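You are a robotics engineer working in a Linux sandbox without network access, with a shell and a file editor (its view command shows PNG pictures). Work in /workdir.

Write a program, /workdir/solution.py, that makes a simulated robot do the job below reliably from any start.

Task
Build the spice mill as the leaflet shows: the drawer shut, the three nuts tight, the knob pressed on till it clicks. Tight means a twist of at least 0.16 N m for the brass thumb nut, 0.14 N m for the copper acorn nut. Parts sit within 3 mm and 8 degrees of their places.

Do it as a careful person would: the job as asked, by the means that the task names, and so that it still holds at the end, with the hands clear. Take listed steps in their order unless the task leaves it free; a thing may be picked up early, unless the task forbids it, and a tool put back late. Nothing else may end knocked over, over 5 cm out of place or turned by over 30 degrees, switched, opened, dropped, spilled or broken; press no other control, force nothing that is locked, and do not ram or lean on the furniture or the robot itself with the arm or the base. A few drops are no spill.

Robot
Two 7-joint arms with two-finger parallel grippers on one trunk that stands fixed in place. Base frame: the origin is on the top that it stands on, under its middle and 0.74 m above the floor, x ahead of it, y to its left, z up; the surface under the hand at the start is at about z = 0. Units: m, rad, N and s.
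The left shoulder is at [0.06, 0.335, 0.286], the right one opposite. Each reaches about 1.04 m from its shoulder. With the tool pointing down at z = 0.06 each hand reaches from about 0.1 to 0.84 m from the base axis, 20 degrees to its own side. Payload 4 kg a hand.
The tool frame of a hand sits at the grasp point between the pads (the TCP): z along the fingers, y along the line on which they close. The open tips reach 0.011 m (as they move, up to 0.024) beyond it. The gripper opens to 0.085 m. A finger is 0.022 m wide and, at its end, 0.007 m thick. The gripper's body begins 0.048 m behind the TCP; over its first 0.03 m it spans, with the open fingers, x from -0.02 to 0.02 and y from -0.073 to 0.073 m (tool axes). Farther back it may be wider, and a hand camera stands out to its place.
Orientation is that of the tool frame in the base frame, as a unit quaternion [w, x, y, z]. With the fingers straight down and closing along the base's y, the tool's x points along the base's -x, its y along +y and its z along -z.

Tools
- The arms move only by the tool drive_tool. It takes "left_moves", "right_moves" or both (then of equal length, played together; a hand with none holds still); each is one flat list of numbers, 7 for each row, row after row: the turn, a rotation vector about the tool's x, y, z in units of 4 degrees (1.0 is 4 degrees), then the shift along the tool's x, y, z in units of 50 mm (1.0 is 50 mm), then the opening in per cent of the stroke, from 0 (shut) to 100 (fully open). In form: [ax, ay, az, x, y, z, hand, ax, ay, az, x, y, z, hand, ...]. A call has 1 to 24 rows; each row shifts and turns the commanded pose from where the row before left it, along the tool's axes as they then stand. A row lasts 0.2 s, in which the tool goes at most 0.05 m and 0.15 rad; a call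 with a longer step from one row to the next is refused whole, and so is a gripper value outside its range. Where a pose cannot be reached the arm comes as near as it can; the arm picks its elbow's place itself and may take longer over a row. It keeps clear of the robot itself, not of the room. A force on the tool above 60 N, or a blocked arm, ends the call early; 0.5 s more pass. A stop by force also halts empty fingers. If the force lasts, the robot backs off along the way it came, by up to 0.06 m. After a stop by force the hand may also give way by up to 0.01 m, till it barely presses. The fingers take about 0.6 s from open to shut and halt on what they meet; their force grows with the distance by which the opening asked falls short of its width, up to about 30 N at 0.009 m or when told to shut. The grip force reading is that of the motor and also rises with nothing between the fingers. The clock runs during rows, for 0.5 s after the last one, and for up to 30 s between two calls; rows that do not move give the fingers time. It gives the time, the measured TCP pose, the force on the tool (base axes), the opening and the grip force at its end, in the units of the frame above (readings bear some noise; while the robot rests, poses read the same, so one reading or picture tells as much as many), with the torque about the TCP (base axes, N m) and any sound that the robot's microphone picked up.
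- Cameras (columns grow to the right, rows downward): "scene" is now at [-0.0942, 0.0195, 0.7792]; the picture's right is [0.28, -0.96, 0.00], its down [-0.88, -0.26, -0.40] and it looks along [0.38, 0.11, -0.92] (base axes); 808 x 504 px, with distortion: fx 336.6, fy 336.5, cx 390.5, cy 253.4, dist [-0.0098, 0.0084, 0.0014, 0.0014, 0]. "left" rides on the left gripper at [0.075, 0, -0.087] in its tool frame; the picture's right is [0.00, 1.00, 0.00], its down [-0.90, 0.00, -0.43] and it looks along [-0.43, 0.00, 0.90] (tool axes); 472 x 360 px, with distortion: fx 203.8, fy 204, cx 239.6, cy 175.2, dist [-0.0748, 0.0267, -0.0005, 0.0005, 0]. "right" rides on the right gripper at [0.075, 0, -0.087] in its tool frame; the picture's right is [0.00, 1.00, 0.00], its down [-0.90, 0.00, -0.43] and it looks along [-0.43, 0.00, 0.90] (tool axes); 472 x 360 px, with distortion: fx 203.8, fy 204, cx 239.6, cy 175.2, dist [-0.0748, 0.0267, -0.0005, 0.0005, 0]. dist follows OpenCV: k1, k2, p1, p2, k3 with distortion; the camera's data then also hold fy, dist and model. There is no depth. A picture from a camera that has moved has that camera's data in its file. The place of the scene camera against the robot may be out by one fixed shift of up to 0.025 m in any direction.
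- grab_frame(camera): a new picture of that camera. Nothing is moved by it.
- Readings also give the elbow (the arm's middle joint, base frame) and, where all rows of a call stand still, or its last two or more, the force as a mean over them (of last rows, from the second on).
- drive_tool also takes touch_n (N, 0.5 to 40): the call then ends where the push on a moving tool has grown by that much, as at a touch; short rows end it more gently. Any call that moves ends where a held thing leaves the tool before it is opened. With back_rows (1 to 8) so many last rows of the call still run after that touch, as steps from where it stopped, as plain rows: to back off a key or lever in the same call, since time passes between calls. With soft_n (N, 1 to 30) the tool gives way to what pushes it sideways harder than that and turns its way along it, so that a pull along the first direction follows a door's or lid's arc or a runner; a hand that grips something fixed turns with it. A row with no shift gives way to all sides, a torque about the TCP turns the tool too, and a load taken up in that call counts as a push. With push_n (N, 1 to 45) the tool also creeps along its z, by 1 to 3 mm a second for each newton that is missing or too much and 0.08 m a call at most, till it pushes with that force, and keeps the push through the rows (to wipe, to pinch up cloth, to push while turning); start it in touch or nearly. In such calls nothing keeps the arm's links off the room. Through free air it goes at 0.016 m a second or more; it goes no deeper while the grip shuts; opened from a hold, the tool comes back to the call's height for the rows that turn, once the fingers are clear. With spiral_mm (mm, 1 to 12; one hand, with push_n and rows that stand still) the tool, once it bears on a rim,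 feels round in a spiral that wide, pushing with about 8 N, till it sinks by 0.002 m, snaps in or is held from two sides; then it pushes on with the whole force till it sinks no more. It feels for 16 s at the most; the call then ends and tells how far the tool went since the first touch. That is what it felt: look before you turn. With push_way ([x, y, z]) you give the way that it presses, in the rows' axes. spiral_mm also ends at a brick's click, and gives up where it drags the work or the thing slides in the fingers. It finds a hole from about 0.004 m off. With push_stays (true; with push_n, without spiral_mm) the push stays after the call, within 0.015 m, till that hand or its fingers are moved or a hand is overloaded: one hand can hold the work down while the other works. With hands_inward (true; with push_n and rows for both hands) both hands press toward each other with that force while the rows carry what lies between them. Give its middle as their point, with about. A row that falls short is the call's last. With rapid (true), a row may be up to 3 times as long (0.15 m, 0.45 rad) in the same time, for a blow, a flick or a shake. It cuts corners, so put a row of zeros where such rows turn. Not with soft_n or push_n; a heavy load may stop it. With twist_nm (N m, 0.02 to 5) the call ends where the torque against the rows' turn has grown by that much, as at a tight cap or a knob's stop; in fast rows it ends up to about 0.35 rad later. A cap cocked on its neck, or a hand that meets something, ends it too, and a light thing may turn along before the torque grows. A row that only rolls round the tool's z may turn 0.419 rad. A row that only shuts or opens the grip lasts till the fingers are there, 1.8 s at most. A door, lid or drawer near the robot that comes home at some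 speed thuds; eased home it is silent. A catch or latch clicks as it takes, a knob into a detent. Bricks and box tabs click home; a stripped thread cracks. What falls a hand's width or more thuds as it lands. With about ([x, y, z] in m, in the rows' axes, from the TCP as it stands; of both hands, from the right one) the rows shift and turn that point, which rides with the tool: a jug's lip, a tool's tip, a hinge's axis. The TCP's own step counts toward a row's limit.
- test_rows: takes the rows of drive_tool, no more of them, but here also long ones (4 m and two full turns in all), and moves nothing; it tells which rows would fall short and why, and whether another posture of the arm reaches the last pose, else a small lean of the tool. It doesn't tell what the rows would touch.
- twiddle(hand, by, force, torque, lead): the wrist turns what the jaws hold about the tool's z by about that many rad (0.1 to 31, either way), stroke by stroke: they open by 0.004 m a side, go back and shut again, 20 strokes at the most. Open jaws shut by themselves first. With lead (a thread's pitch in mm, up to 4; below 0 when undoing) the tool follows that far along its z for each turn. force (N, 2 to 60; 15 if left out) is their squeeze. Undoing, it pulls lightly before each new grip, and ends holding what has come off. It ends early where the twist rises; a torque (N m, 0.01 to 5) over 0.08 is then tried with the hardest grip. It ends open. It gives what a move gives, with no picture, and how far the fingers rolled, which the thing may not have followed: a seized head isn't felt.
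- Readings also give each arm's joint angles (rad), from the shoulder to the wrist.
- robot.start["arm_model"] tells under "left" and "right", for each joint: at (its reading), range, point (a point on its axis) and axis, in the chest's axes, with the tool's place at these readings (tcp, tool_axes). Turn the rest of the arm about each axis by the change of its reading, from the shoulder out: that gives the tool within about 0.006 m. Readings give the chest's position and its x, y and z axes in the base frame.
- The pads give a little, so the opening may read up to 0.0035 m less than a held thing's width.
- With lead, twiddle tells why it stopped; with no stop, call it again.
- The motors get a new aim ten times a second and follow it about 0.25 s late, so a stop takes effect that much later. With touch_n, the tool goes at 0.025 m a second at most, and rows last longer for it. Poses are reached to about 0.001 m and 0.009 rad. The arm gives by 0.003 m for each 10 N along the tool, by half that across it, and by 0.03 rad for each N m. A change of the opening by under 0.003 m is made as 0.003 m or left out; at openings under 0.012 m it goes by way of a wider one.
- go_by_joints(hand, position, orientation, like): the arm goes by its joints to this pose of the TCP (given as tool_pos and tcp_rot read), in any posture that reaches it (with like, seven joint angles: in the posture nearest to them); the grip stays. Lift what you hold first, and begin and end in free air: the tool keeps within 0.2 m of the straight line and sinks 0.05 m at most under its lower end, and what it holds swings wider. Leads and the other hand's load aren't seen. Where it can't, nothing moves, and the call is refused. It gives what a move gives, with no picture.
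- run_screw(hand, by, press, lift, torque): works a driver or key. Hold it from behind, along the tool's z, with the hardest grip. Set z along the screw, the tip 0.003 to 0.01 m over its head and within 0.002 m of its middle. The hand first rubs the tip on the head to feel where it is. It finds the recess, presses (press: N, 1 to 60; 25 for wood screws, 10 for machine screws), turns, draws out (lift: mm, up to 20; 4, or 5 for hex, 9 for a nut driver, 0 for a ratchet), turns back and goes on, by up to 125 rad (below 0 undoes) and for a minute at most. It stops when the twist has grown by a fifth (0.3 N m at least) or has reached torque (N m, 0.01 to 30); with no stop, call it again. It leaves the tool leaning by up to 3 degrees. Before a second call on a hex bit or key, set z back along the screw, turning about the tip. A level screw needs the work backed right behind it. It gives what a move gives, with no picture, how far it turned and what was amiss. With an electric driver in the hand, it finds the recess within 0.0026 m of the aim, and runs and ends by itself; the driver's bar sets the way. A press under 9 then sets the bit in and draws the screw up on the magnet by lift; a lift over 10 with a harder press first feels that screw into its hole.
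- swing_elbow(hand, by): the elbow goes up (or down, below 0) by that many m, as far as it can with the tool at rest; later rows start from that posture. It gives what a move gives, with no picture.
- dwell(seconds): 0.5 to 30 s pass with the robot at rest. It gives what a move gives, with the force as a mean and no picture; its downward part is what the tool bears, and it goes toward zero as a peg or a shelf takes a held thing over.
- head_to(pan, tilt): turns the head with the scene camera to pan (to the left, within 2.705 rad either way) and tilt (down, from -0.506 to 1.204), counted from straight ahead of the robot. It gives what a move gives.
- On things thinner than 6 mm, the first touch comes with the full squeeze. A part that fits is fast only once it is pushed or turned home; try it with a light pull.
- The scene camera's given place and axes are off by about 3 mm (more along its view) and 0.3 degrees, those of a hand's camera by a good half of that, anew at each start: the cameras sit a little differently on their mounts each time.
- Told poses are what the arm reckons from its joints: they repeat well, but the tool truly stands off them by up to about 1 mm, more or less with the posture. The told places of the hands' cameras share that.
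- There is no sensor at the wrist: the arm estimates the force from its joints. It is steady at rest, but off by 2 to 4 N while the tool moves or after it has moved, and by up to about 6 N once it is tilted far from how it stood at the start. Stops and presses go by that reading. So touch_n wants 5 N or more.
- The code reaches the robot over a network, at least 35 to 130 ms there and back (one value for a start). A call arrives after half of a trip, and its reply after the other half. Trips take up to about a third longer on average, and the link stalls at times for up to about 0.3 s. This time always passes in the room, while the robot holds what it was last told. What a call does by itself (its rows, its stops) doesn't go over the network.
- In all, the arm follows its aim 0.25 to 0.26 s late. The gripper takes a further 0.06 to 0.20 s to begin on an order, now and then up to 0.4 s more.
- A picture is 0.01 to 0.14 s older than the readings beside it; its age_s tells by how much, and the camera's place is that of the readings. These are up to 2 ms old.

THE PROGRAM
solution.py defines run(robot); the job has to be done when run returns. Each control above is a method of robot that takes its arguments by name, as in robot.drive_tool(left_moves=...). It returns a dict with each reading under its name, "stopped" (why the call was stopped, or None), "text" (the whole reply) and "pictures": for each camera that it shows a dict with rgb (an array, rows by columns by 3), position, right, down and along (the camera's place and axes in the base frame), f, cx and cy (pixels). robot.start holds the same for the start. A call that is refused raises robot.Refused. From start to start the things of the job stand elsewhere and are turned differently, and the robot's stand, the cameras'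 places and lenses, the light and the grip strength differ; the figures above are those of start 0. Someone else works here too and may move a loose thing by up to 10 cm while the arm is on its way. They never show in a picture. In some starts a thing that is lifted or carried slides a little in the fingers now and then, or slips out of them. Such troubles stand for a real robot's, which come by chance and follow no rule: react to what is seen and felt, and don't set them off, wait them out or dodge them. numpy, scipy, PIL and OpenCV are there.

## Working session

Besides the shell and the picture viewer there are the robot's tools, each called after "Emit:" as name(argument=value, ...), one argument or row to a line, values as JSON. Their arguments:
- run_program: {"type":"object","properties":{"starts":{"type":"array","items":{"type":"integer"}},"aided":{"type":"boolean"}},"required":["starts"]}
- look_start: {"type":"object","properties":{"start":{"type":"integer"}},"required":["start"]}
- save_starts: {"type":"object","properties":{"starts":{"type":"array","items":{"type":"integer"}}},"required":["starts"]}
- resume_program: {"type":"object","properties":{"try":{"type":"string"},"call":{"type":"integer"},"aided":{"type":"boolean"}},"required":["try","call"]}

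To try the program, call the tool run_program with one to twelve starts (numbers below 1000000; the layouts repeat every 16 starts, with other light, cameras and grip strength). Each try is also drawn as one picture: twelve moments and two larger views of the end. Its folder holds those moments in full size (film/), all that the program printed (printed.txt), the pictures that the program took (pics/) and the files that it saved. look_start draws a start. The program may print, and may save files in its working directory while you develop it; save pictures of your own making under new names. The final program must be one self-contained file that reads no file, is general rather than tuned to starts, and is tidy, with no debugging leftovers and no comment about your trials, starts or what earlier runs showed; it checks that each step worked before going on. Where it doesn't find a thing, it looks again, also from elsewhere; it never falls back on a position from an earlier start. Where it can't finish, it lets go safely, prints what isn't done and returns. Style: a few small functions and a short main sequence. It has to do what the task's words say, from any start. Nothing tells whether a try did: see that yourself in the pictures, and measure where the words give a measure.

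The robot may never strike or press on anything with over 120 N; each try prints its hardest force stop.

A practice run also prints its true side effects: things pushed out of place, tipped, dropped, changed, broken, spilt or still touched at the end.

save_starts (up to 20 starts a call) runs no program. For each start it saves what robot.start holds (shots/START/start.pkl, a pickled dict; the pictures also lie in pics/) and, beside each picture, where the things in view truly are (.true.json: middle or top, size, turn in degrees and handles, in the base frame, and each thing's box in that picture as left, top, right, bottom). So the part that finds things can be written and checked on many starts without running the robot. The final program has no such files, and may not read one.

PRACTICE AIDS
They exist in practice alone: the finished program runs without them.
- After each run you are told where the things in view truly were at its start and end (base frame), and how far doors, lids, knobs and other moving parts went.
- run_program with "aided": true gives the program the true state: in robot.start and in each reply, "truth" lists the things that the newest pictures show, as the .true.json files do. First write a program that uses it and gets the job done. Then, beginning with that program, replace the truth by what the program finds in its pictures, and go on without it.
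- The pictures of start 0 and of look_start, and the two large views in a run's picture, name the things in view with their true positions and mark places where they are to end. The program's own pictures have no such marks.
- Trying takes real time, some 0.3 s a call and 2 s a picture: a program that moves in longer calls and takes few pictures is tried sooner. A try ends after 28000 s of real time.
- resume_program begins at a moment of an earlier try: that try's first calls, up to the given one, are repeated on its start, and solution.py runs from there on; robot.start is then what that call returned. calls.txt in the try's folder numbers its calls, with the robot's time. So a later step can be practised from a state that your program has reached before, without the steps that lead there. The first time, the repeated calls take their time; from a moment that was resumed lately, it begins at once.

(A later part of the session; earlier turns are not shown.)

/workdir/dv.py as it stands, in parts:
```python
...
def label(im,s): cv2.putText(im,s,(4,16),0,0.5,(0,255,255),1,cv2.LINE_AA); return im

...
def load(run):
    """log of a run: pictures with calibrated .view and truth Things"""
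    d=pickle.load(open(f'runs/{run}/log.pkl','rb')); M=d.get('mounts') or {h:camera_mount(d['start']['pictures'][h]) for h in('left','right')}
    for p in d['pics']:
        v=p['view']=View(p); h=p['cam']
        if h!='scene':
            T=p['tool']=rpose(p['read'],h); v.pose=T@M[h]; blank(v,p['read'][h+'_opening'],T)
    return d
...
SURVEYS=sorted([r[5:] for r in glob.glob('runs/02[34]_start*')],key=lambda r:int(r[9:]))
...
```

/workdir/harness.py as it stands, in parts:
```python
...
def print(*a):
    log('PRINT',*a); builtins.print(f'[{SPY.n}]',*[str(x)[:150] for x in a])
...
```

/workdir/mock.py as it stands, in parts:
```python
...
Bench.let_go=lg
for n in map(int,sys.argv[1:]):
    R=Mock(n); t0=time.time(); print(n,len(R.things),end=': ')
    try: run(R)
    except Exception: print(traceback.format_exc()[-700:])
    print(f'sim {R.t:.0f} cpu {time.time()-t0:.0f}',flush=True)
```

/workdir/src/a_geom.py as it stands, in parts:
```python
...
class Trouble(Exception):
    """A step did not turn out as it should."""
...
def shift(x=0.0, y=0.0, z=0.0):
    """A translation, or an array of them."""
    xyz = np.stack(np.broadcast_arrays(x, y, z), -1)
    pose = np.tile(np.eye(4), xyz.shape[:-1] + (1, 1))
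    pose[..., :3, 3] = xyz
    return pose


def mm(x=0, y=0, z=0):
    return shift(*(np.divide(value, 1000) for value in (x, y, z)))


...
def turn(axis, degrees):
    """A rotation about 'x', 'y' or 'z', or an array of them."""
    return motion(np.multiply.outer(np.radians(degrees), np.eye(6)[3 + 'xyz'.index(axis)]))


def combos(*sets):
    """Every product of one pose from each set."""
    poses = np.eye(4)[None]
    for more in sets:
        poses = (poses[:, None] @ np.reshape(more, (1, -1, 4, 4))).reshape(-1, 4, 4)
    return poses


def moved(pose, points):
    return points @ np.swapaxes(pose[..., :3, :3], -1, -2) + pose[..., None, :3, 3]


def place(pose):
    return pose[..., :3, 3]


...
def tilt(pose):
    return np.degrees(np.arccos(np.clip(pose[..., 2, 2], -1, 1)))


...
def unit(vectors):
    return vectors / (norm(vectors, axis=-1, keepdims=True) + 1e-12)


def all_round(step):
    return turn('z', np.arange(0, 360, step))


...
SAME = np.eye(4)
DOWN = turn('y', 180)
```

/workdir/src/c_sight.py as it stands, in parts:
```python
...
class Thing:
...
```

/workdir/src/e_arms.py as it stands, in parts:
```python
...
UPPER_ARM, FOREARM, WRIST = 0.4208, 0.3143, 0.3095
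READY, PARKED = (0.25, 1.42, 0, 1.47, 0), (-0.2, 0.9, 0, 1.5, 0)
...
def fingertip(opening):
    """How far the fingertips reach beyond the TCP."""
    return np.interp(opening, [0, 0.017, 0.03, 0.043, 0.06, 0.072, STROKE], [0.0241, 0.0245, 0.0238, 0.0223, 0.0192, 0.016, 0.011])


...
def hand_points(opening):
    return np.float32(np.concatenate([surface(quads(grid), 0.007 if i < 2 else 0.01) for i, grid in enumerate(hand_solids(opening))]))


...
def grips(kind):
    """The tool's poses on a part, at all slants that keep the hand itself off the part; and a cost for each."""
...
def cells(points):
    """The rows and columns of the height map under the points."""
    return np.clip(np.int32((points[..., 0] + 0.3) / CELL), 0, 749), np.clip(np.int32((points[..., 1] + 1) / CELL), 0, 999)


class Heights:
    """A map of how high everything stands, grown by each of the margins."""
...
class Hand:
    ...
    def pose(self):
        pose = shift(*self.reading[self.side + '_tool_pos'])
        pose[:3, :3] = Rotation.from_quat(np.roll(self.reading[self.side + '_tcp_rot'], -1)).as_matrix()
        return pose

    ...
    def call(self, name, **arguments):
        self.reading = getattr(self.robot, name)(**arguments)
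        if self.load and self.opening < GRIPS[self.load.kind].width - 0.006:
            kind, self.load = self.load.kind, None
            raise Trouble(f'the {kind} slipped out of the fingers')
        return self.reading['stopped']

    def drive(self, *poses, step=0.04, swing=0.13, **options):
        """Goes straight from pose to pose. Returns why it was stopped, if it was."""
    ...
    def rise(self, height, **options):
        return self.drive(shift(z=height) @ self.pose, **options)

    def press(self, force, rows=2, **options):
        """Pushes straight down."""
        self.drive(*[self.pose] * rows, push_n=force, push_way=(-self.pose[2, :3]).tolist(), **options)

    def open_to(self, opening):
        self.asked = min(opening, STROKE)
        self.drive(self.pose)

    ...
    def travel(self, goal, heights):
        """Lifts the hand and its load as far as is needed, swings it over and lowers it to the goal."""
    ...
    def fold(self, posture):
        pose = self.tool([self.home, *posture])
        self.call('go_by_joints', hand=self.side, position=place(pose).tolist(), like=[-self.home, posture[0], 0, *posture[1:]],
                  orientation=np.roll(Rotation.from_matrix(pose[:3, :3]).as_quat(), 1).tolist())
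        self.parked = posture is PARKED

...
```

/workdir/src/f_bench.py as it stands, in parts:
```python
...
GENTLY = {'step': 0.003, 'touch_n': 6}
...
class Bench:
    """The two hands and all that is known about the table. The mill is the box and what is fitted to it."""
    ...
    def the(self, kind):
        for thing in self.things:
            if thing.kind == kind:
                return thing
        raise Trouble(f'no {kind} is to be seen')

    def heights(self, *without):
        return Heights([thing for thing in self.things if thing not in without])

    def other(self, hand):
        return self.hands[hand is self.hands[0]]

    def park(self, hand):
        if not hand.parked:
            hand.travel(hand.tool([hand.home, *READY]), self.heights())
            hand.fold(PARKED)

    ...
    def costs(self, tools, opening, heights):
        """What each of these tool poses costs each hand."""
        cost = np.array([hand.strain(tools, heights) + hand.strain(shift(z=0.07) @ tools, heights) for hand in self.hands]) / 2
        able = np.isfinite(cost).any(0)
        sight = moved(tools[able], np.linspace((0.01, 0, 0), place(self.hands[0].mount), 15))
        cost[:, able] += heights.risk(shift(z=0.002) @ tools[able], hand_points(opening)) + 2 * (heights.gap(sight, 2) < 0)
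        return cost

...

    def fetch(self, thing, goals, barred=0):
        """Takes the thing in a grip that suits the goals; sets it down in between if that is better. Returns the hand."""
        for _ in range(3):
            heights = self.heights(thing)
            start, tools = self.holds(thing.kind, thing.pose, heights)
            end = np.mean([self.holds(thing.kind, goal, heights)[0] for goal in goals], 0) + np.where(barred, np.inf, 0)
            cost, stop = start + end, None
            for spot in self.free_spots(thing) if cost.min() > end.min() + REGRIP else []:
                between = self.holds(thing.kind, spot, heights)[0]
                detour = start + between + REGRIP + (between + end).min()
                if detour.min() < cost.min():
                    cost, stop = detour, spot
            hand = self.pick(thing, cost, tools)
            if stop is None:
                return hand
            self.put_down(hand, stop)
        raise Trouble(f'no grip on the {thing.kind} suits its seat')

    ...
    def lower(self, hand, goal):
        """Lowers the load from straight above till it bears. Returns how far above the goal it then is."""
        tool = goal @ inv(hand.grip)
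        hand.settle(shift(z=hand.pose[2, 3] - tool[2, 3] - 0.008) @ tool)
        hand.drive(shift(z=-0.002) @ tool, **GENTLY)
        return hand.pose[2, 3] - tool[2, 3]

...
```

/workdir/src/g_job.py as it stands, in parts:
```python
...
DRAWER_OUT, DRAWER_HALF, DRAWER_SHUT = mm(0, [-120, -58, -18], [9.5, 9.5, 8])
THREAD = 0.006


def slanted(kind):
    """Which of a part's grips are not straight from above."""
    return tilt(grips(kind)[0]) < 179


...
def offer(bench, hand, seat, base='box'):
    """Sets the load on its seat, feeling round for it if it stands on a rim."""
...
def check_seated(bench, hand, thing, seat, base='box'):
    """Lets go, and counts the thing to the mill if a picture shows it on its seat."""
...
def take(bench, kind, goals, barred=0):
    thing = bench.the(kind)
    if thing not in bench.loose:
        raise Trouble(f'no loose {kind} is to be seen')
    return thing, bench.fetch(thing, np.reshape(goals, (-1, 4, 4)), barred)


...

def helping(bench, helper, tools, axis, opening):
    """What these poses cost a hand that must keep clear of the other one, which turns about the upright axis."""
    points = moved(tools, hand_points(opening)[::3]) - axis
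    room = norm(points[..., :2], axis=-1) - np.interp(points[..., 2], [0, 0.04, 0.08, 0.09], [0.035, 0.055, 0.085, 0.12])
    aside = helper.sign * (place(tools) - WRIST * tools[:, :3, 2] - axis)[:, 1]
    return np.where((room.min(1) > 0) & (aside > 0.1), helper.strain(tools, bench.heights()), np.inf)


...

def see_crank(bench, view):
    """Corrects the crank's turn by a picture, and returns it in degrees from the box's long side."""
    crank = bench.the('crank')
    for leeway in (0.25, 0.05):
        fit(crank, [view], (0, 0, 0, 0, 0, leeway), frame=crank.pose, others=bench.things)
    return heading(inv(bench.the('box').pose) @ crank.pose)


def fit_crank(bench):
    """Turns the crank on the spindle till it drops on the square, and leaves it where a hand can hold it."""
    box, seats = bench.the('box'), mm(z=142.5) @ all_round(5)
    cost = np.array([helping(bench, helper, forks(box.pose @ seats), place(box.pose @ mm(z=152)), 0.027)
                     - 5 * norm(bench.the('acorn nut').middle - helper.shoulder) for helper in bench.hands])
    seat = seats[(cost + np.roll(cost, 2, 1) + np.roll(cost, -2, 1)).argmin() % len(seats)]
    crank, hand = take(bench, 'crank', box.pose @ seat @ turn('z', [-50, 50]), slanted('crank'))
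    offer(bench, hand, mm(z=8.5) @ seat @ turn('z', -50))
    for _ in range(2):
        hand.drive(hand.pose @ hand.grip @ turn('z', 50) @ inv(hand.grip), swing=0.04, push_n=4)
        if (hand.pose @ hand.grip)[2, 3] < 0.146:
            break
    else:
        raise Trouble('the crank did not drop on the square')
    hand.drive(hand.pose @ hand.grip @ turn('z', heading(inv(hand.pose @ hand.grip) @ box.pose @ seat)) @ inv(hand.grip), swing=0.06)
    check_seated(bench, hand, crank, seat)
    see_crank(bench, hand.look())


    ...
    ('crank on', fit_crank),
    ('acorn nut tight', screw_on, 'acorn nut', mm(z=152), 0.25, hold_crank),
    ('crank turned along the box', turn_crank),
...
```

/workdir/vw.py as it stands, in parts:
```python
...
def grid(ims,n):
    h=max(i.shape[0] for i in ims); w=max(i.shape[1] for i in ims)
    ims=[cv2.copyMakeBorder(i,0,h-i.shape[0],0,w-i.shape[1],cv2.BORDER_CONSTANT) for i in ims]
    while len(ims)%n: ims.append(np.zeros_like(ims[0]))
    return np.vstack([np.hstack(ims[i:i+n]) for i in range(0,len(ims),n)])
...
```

```bash
cd /workdir; python - <<'E'
s=open('src/g_job.py').read()
a=s.index('def helping'); b=s.index('def see_crank')
s=s[:a]+'''def helping(bench, tools, axis, opening):
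    """What these poses cost each hand, which must keep clear of the other one as that turns about the upright axis."""
    points, wrists = moved(tools, hand_points(opening)[::3]) - axis, place(tools) - WRIST * tools[:, :3, 2] - axis
    room = norm(points[..., :2], axis=-1) - np.interp(points[..., 2], [0, 0.04, 0.08, 0.09], [0.035, 0.055, 0.085, 0.12])
    clear = [(room.min(1) > 0) & (hand.sign * wrists[:, 1] > 0.06) for hand in bench.hands]
    return np.where(clear, bench.costs(tools, opening, bench.heights(*(bench.mill if opening else []))), np.inf)


def corners(box):
    """The tool's poses that have the shut fingers just over a corner of the box."""
    spots = mm([50, 50, -50, -50], [40, -40, 40, -40], 90)
    return combos(box, spots, all_round(15), turn('y', [25, 40, 55]), DOWN, all_round(90), shift(z=-fingertip(0)))


def forks(cranks):
    """The tool's poses that have the end of such a crank between the open fingers."""
    return combos(cranks, mm(66), turn('y', [70]), DOWN, shift(z=-fingertip(FORK)))


def screw_on(bench, kind, seat, torque):
    """Turns a nut tight while the other hand holds the box down or, for the acorn nut, the crank still."""
    box, opening = bench.the('box'), FORK * (kind == 'acorn nut')
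    tools = forks(bench.the('crank').pose) if opening else corners(box.pose)
    cost = helping(bench, tools, place(box.pose @ seat), opening)
    tools = inv(box.pose) @ tools
    nut, hand = take(bench, kind, box.pose @ seat, straight(kind) + cost.min(1)[::-1, None] / 2)
    offer(bench, hand, shift(z=THREAD) @ seat)
    helper, top = bench.other(hand), hand.pose[2, 3]
    tool = box.pose @ tools[cost[bench.hands.index(helper)].argmin()]
    outside = shift(*-0.06 * unit(tool[:2, 2])) @ tool
    helper.fold(READY)
    helper.open_to(opening)
    helper.travel(outside, bench.heights(nut))
    helper.drive(tool, step=0.005, touch_n=10)
    if not opening:
        helper.rise(-0.02, **GENTLY)
        helper.press(14, rows=6, push_stays=True)
    nut.pose, hand.load = box.pose @ seat, None
    for _ in range(5):
        if stopped := hand.call('twiddle', hand=hand.side, by=31, lead=1.0, torque=torque):
            break
    hand.asked = hand.opening
    helper.drive(tool, outside, step=0.01)
    bench.park(helper)
    if 'rose to the torque' not in str(stopped):
        raise Trouble(f'the {kind} did not come tight')
    check_seated(bench, hand, nut, seat)


'''+s[b:]
s=s.replace('''def slanted(kind):
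    """Which of a part's grips are not straight from above."""
    return tilt(grips(kind)[0]) < 179''','''def straight(kind):
    """A cost that rules out the slanted grips on a part."""
    return np.where(tilt(grips(kind)[0]) < 179, np.inf, 0)''').replace("slanted(","straight(").replace("99 * straight","straight").replace("barred","extra")
s=s.replace("THREAD = 0.006","THREAD, FORK = 0.006, 0.027")
s=s.replace('''    cost = np.array([helping(bench, helper, forks(box.pose @ seats), place(box.pose @ mm(z=152)), 0.027)
                     - 5 * norm(bench.the('acorn nut').middle - helper.shoulder) for helper in bench.hands])
''','''    cost = helping(bench, forks(box.pose @ seats), place(box.pose @ mm(z=152)), FORK)
    cost -= [[5 * norm(bench.the('acorn nut').middle - helper.shoulder)] for helper in bench.hands]
''')
open('src/g_job.py','w').write(s)
s=open('src/f_bench.py').read()
s=s.replace("barred=0","extra=0").replace("np.where(barred, np.inf, 0)","extra")
open('src/f_bench.py','w').write(s)
E
cat > mk.sh <<'E'
(python mock.py 0 1 2 3 4 5 6 7 > o1.txt 2>&1 &  python mock.py 8 9 10 11 12 13 14 15 > o2.txt 2>&1; wait); cat o1.txt o2.txt | cut -c1-330
E
sh mk.sh
```

```text
Traceback (most recent call last):
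  File "/workdir/mock.py", line 1, in <module>
    import dv
  File "/workdir/dv.py", line 3, in <module>
    for f in sorted(glob.glob('/workdir/src/[a-y]*.py')): exec(compile(open(f).read(),f,'exec'))
                                                          ~~~~^^^^^^^^^^^^^^^^^^^^^^^^^^^^^^^^^^
  File "/workdir/src/g_job.py", line 268, in <module>
    ('first thumb nut tight', screw_on, 'thumb nut', mm(50, 0, 121), 0.28, hold_box),
                                                                           ^^^^^^^^
NameError: name 'hold_box' is not defined
Traceback (most recent call last):
  File "/workdir/mock.py", line 1, in <module>
    import dv
  File "/workdir/dv.py", line 3, in <module>
    for f in sorted(glob.glob('/workdir/src/[a-y]*.py')): exec(compile(open(f).read(),f,'exec'))
                                                          ~~~~^^^^^^^^^^^^^^^^^^^^^^^^^^^^^^^^^^
  File "/workdir/src/g_job.py", line 268, in <module>
    ('first thumb nut tight', screw_on, 'thumb nut', mm(50, 0, 121), 0.28, hold_box),
                                                                           ^^^^^^^^
NameError: name 'hold_box' is not defined
```

```bash
cd /workdir; sed -i 's/, hold_box)/)/; s/, hold_crank)/)/' src/g_job.py; sh mk.sh
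```

```text
0 15: box:l0 draw:r8/15° draw:r2 spindle in: the spindle cannot be gripped where it lies
spindle in: the spindle cannot be gripped where it lies
spindle in: the spindle cannot be gripped where it lies
Not done: spindle in, burr ring in, hopper on, first pillar on, second pillar on, bridge on, first thumb nut tight, second thumb nut tight, crank on, acorn nut tight, crank turned along the box, knob pressed on, drawer still shut
sim 205 cpu 4
1 15: box:r0 draw:r1 spin:l6/25° ring:r7/30° hopp:r2/15° pill:r3 pill:l3 brid:r3/15° thum:r2 thum:l2 crank on: the crank cannot be gripped where it lies
crank on: the crank cannot be gripped where it lies
crank on: the crank cannot be gripped where it lies
Not done: crank on, acorn nut tight, crank turned along the box, knob pressed on, drawer still shut
sim 871 cpu 6
2 15: draw:l2/15° spindle in: the spindle cannot be gripped where it lies
spindle in: the spindle cannot be gripped where it lies
spindle in: the spindle cannot be gripped where it lies
Not done: spindle in, burr ring in, hopper on, first pillar on, second pillar on, bridge on, first thumb nut tight, second thumb nut tight, crank on, acorn nut tight, crank turned along the box, knob pressed on, drawer still shut
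sim 163 cpu 3
3 15: box stood ready: the crank cannot be gripped where it lies
box stood ready: the crank cannot be gripped where it lies
box stood ready: the crank cannot be gripped where it lies
Not done: box stood ready, drawer in, drawer shut, spindle in, burr ring in, hopper on, first pillar on, second pillar on, bridge on, first thumb nut tight, second thumb nut tight, crank on, acorn nut tight, crank turned along the box, knob pressed on, drawer still shut
sim 78 cpu 2
4 15: spin:r5/36° box:r0 draw:r2/15° spin:r8/22° ring:r7/30° hopp:l2 pill:l5 pill:r5/15° brid:r3/15° thum:l2 thum:l2 cran:l1 acorn nut tight: the acorn nut cannot be gripped where it lies
acorn nut tight: the acorn nut cannot be gripped where it lies
acorn nut tight: the acorn nut cannot be gripped where it lies
Not done: acorn nut tight, crank turned along the box, knob pressed on, drawer still shut
sim 932 cpu 6
5 15: box:r0 draw:l2 spindle in: the spindle cannot be gripped where it lies
spindle in: the spindle cannot be gripped where it lies
spindle in: the spindle cannot be gripped where it lies
Not done: spindle in, burr ring in, hopper on, first pillar on, second pillar on, bridge on, first thumb nut tight, second thumb nut tight, crank on, acorn nut tight, crank turned along the box, knob pressed on, drawer still shut
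sim 202 cpu 3
6 15: draw:l2 spin:l10/24° ring:r7/30° hopp:l2/15° pill:r3 pill:r3/15° brid:l3/15° thum:r2 thum:l2 cran:l0 acorn nut tight: the acorn nut cannot be gripped where it lies
acorn nut tight: the acorn nut cannot be gripped where it lies
acorn nut tight: the acorn nut cannot be gripped where it lies
Not done: acorn nut tight, crank turned along the box, knob pressed on, drawer still shut
sim 906 cpu 5
7 15: box stood ready: the spindle cannot be gripped where it lies
box stood ready: the spindle cannot be gripped where it lies
box stood ready: the spindle cannot be gripped where it lies
Not done: box stood ready, drawer in, drawer shut, spindle in, burr ring in, hopper on, first pillar on, second pillar on, bridge on, first thumb nut tight, second thumb nut tight, crank on, acorn nut tight, crank turned along the box, knob pressed on, drawer still shut
sim 119 cpu 3
8 15: box:r0 draw:l8/15° draw:r2/15° spin:r8/22° ring:l7/30° hopp:l2 pill:l3 pill:r3 brid:r3/15° thum:r2 thum:l2 cran:r1 acor:l4 knob:r7/15° knob:r0 sim 1345 cpu 8
9 15: box:r0 draw:l1/15° spin:r14/18° ring:r7/30° hopp:r2 pill:r5 pill:r5/15° brid:r3/15° thum:r8/15° thum:r2 thum:l2 cran:r1 acor:l4 knob:r0 sim 1223 cpu 8
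10 15: box:r0 draw:l2 spin:l6/52° ring:l7/30° hopp:r2 pill:l3 pill:r3 brid:r3/15° thum:l7 thum:r2 thum:r8/15° thum:l2 cran:l2 acorn nut tight: the acorn nut cannot be gripped where it lies
acorn nut tight: the acorn nut cannot be gripped where it lies
acorn nut tight: the acorn nut cannot be gripped where it lies
Not done: acorn nut tight, crank turned along the box, knob pressed on, drawer still shut
sim 1049 cpu 7
11 15: draw:r2 spin:r8/21° ring:r5/30° hopp:r2/15° pill:r3 pill:r3 brid:l3/15° thum:l13/45° thum:r2 thum:r8/15° thum:l2 cran:r1 acor:l4 knob:r1 sim 1233 cpu 7
12 15: spin:l3/6° thum:r0 box:r0 draw:r9/15° draw:l1/15° spin:l8/22° ring:l7/30° hopp:l2 pill:l3 pill:l4/15° brid:l3/15° thum:l2 thum:r2 cran:l0 acorn nut tight: the acorn nut cannot be gripped where it lies
acorn nut tight: the acorn nut cannot be gripped where it lies
acorn nut tight: the acorn nut cannot be gripped where it lies
Not done: acorn nut tight, crank turned along the box, knob pressed on, drawer still shut
sim 1051 cpu 7
13 15: draw:r2/15° spin:r7/30° ring:r7/30° hopp:l2 pill:l3 pill:r5/15° brid:l3/15° thum:r2 thum:l2 cran:r1 acor:l9 acor:r4 knob:l0 sim 1287 cpu 6
14 15: draw:l3 spin:l3/8° ring:l7/30° hopp:r2 pill:r3 pill:l3 brid:l4/15° thum:r2 thum:l4 cran:l7/15° cran:r0 acorn nut tight: the acorn nut cannot be gripped where it lies
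acorn nut tight: the acorn nut cannot be gripped where it lies
acorn nut tight: the acorn nut cannot be gripped where it lies
Not done: acorn nut tight, crank turned along the box, knob pressed on, drawer still shut
sim 962 cpu 5
15 15: box:r0 draw:l7 draw:r2/15° spin:r11/22° ring:l7/30° hopp:l3/15° pill:l4/15° pill:r3/15° bridge on: the bridge cannot be gripped where it lies
bridge on: the bridge cannot be gripped where it lies
bridge on: the bridge cannot be gripped where it lies
Not done: bridge on, first thumb nut tight, second thumb nut tight, crank on, acorn nut tight, crank turned along the box, knob pressed on, drawer still shut
sim 429 cpu 4
```

```bash
cd /workdir; python - <<'E'
s=open('mock.py').read()
s=s.replace("for n in map(int",'''_holds=Bench.holds; LAST=[]
def holds(b,k,p,h):
    r=_holds(b,k,p,h); LAST.append((k,p,r[0])); return r
Bench.holds=holds
def attempt(b,name,step,*a):
    try: LAST.clear(); step(b,*a); return True
    except Trouble as e:
        print('!!',name,e); k=LAST[-1][0]; L=[l for l in LAST if l[0]==k]; G=grips(k)[0]; sl=np.round(np.degrees(np.arctan2(-G[:,0,2],-G[:,2,2]))).astype(int)
        for l in L[:3]: print('    ',place(l[1]).round(3),round(float(tilt(l[1]))),[sorted(set(sl[np.isfinite(c)].tolist())) for c in l[2]])
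        raise SystemError
dv.attempt=attempt
for n in map(int''').replace("    except Exception: print(traceback","    except SystemError: pass\n    except Exception: print(traceback")
open('mock.py','w').write(s)
E
python mock.py 0 1 2 3 4 5 7 15 | cut -c1-250
```

```text
0 15: box:l0 draw:r8/15° draw:r2 !! spindle in the spindle cannot be gripped where it lies
     [ 0.124 -0.115  0.015] 96 [[], []]
     [ 0.48  -0.08   0.046] 0 [[-90, -75, -60, -45, -30, -15, 0, 15, 30, 45, 60, 75, 90], [-90, -75, -60, -45, -30, -15, 0, 15, 30, 45, 60, 75]]
     [0.347 0.224 0.017] 97 [[-90, 60, 75, 90], [-90, -75, -60, 60, 75, 90]]
sim 186 cpu 2
1 15: box:r0 draw:r1 spin:l6/25° ring:r7/30° hopp:r2/15° pill:r3 pill:l3 brid:r3/15° thum:r2 thum:l2 !! crank on the crank cannot be gripped where it lies
     [ 0.535 -0.223  0.   ] 0 [[], []]
     [0.42  0.02  0.142] 0 [[-60, -45, -30, -15, 0, 15, 30], [-60, -45, -30, -15, 0, 15, 30]]
     [0.42  0.02  0.142] 0 [[-30, -15, 0, 15, 30, 45, 60], [-90, -75, -60, -45, -30, -15, 0, 15, 30, 45]]
sim 850 cpu 5
2 15: draw:l2/15° !! spindle in the spindle cannot be gripped where it lies
     [0.191 0.083 0.016] 98 [[], []]
     [0.447 0.103 0.046] 0 [[-90, -75, -60, -45, -30, -15, 0, 15, 30, 45, 60], [-90, -75, -60, -45, -30, -15, 0, 15, 30, 45, 60, 75, 90]]
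     [0.32  0.283 0.017] 97 [[-90, 60, 75, 90], [-90, -75, -60, 60, 75, 90]]
sim 140 cpu 2
3 15: !! box stood ready the crank cannot be gripped where it lies
     [ 0.45   0.137 -0.   ] 0 [[], []]
     [ 0.216 -0.147  0.   ] 0 [[-15, 0, 15, 30, 45, 60], [15, 30, 45]]
     [ 0.113 -0.079  0.   ] 0 [[0, 15], []]
sim 32 cpu 1
4 15: spin:r5/36° box:r0 draw:r2/15° spin:r8/22° ring:r7/30° hopp:l2 pill:l5 pill:r5/15° brid:r3/15° thum:l2 thum:l2 cran:l1 !! acorn nut tight the acorn nut cannot be gripped where it lies
     [0.384 0.024 0.   ] 0 [[-45, -30, -15, 15, 30, 45, 60], [-45, -30, -15, 30, 45, 60]]
     [ 0.3   -0.04   0.152] 0 [[-90, -75, -60, -45, -30, -15, 0, 15, 30, 45, 60, 75], [-90, -75, -60, -45, -30, -15, 0, 15, 30, 45, 60, 75]]
sim 910 cpu 5
5 15: box:r0 draw:l2 !! spindle in the spindle cannot be gripped where it lies
     [ 0.448 -0.241  0.017] 98 [[], []]
     [0.4   0.06  0.046] 0 [[-90, -75, -60, -45, -30, -15, 0, 15, 30, 45, 60, 75, 90], [-90, -75, -60, -45, -30, -15, 0, 15, 30, 45, 60, 75]]
     [ 0.256 -0.021  0.017] 97 [[-90, 90], [-90, 90]]
sim 180 cpu 2
7 15: !! box stood ready the spindle cannot be gripped where it lies
     [0.442 0.109 0.015] 98 [[], []]
     [ 0.309 -0.186  0.017] 97 [[90], [-90, -75, 60, 75, 90]]
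     [ 0.38  -0.271  0.017] 97 [[-90, -75, 75, 90], [-90, 60, 75, 90]]
sim 62 cpu 1
15 15: box:r0 draw:l7 draw:r2/15° spin:r11/22° ring:l7/30° hopp:l3/15° pill:l4/15° pill:r3/15° !! bridge on the bridge cannot be gripped where it lies
     [ 0.314 -0.003  0.018] 0 [[], []]
     [0.3   0.1   0.113] 0 [[-60, -45, -30, -15, 0, 15, 30], [-30, -15, 0, 15, 30]]
     [ 0.565 -0.038  0.   ] 0 [[-30, -15, 0, 15, 30], [-30, -15, 0, 15, 30]]
sim 408 cpu 4
```

```bash
cd /workdir; cat > t6.py <<'E'
from dv import *
ims=[]
for n,k in((0,'spindle'),(1,'crank'),(2,'spindle'),(3,'crank'),(3,'spindle'),(5,'spindle'),(7,'spindle'),(15,'spindle'),(6,'spindle'),(9,'spindle')):
    r=[r for r in SURVEYS if int(r[9:])==n][0]; T=[Thing(*a) for a in pickle.load(open(f'runs/{r}/T.pkl','rb'))]+[Thing('robot',SAME)]; t=[t for t in T if t.kind==k][0]
    i,j=cells(t.middle); top=cv2.morphologyEx(Heights(T).top,cv2.MORPH_CLOSE,np.ones((3,3)))[i-55:i+55,j-55:j+55][::-1,::-1]
    ims.append(label(cv2.resize(cv2.applyColorMap(np.uint8(255*(top.clip(0,.13)/.13)**.5),cv2.COLORMAP_TURBO),(300,300),interpolation=0),f'{n} {k}'))
class R: start=pickle.load(open('shots/13/start.pkl','rb'))
b=Bench(R)
for sl in(60,70,80):
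  print(sl)
  for x in(.22,.28,.34,.4,.46,.52,.58):
    print(x,[np.isfinite(helping(b,combos(shift(x,y,.1425),all_round(5),mm(66),turn('y',[sl]),DOWN,shift(z=-.024)),np.array([x,y,.152]),FORK)).sum(1).tolist() for y in(0,.06,.12,.18,.24)])
cv2.imwrite('v/a.png',grid(ims,5))
E
python t6.py
```

```text
60
0.22 [[0, 0], [0, 0], [0, 0], [0, 0], [0, 0]]
0.28 [[0, 0], [0, 0], [0, 0], [0, 0], [0, 0]]
0.34 [[0, 0], [0, 0], [0, 0], [0, 0], [0, 0]]
0.4 [[0, 0], [0, 0], [0, 0], [0, 0], [0, 0]]
0.46 [[0, 0], [0, 0], [0, 0], [0, 0], [0, 0]]
0.52 [[0, 0], [0, 0], [0, 0], [0, 0], [0, 0]]
0.58 [[0, 0], [0, 0], [0, 0], [0, 0], [0, 0]]
70
0.22 [[3, 3], [0, 5], [0, 7], [0, 8], [0, 8]]
0.28 [[4, 4], [2, 6], [0, 7], [0, 8], [0, 9]]
0.34 [[5, 5], [5, 7], [2, 8], [0, 8], [0, 9]]
0.4 [[7, 7], [6, 7], [5, 8], [4, 8], [3, 9]]
0.46 [[7, 7], [6, 8], [6, 8], [6, 9], [5, 8]]
0.52 [[8, 8], [7, 8], [7, 8], [6, 10], [6, 11]]
0.58 [[8, 8], [8, 9], [8, 9], [7, 9], [7, 12]]
80
0.22 [[1, 1], [0, 3], [0, 4], [0, 6], [0, 6]]
0.28 [[2, 2], [0, 3], [0, 4], [0, 5], [0, 6]]
0.34 [[3, 3], [1, 4], [0, 5], [0, 6], [0, 7]]
0.4 [[4, 4], [3, 5], [2, 5], [0, 7], [0, 7]]
0.46 [[5, 5], [4, 6], [3, 6], [3, 6], [2, 7]]
0.52 [[6, 6], [5, 7], [4, 7], [4, 7], [4, 8]]
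0.58 [[7, 7], [6, 7], [5, 7], [5, 7], [5, 8]]
```

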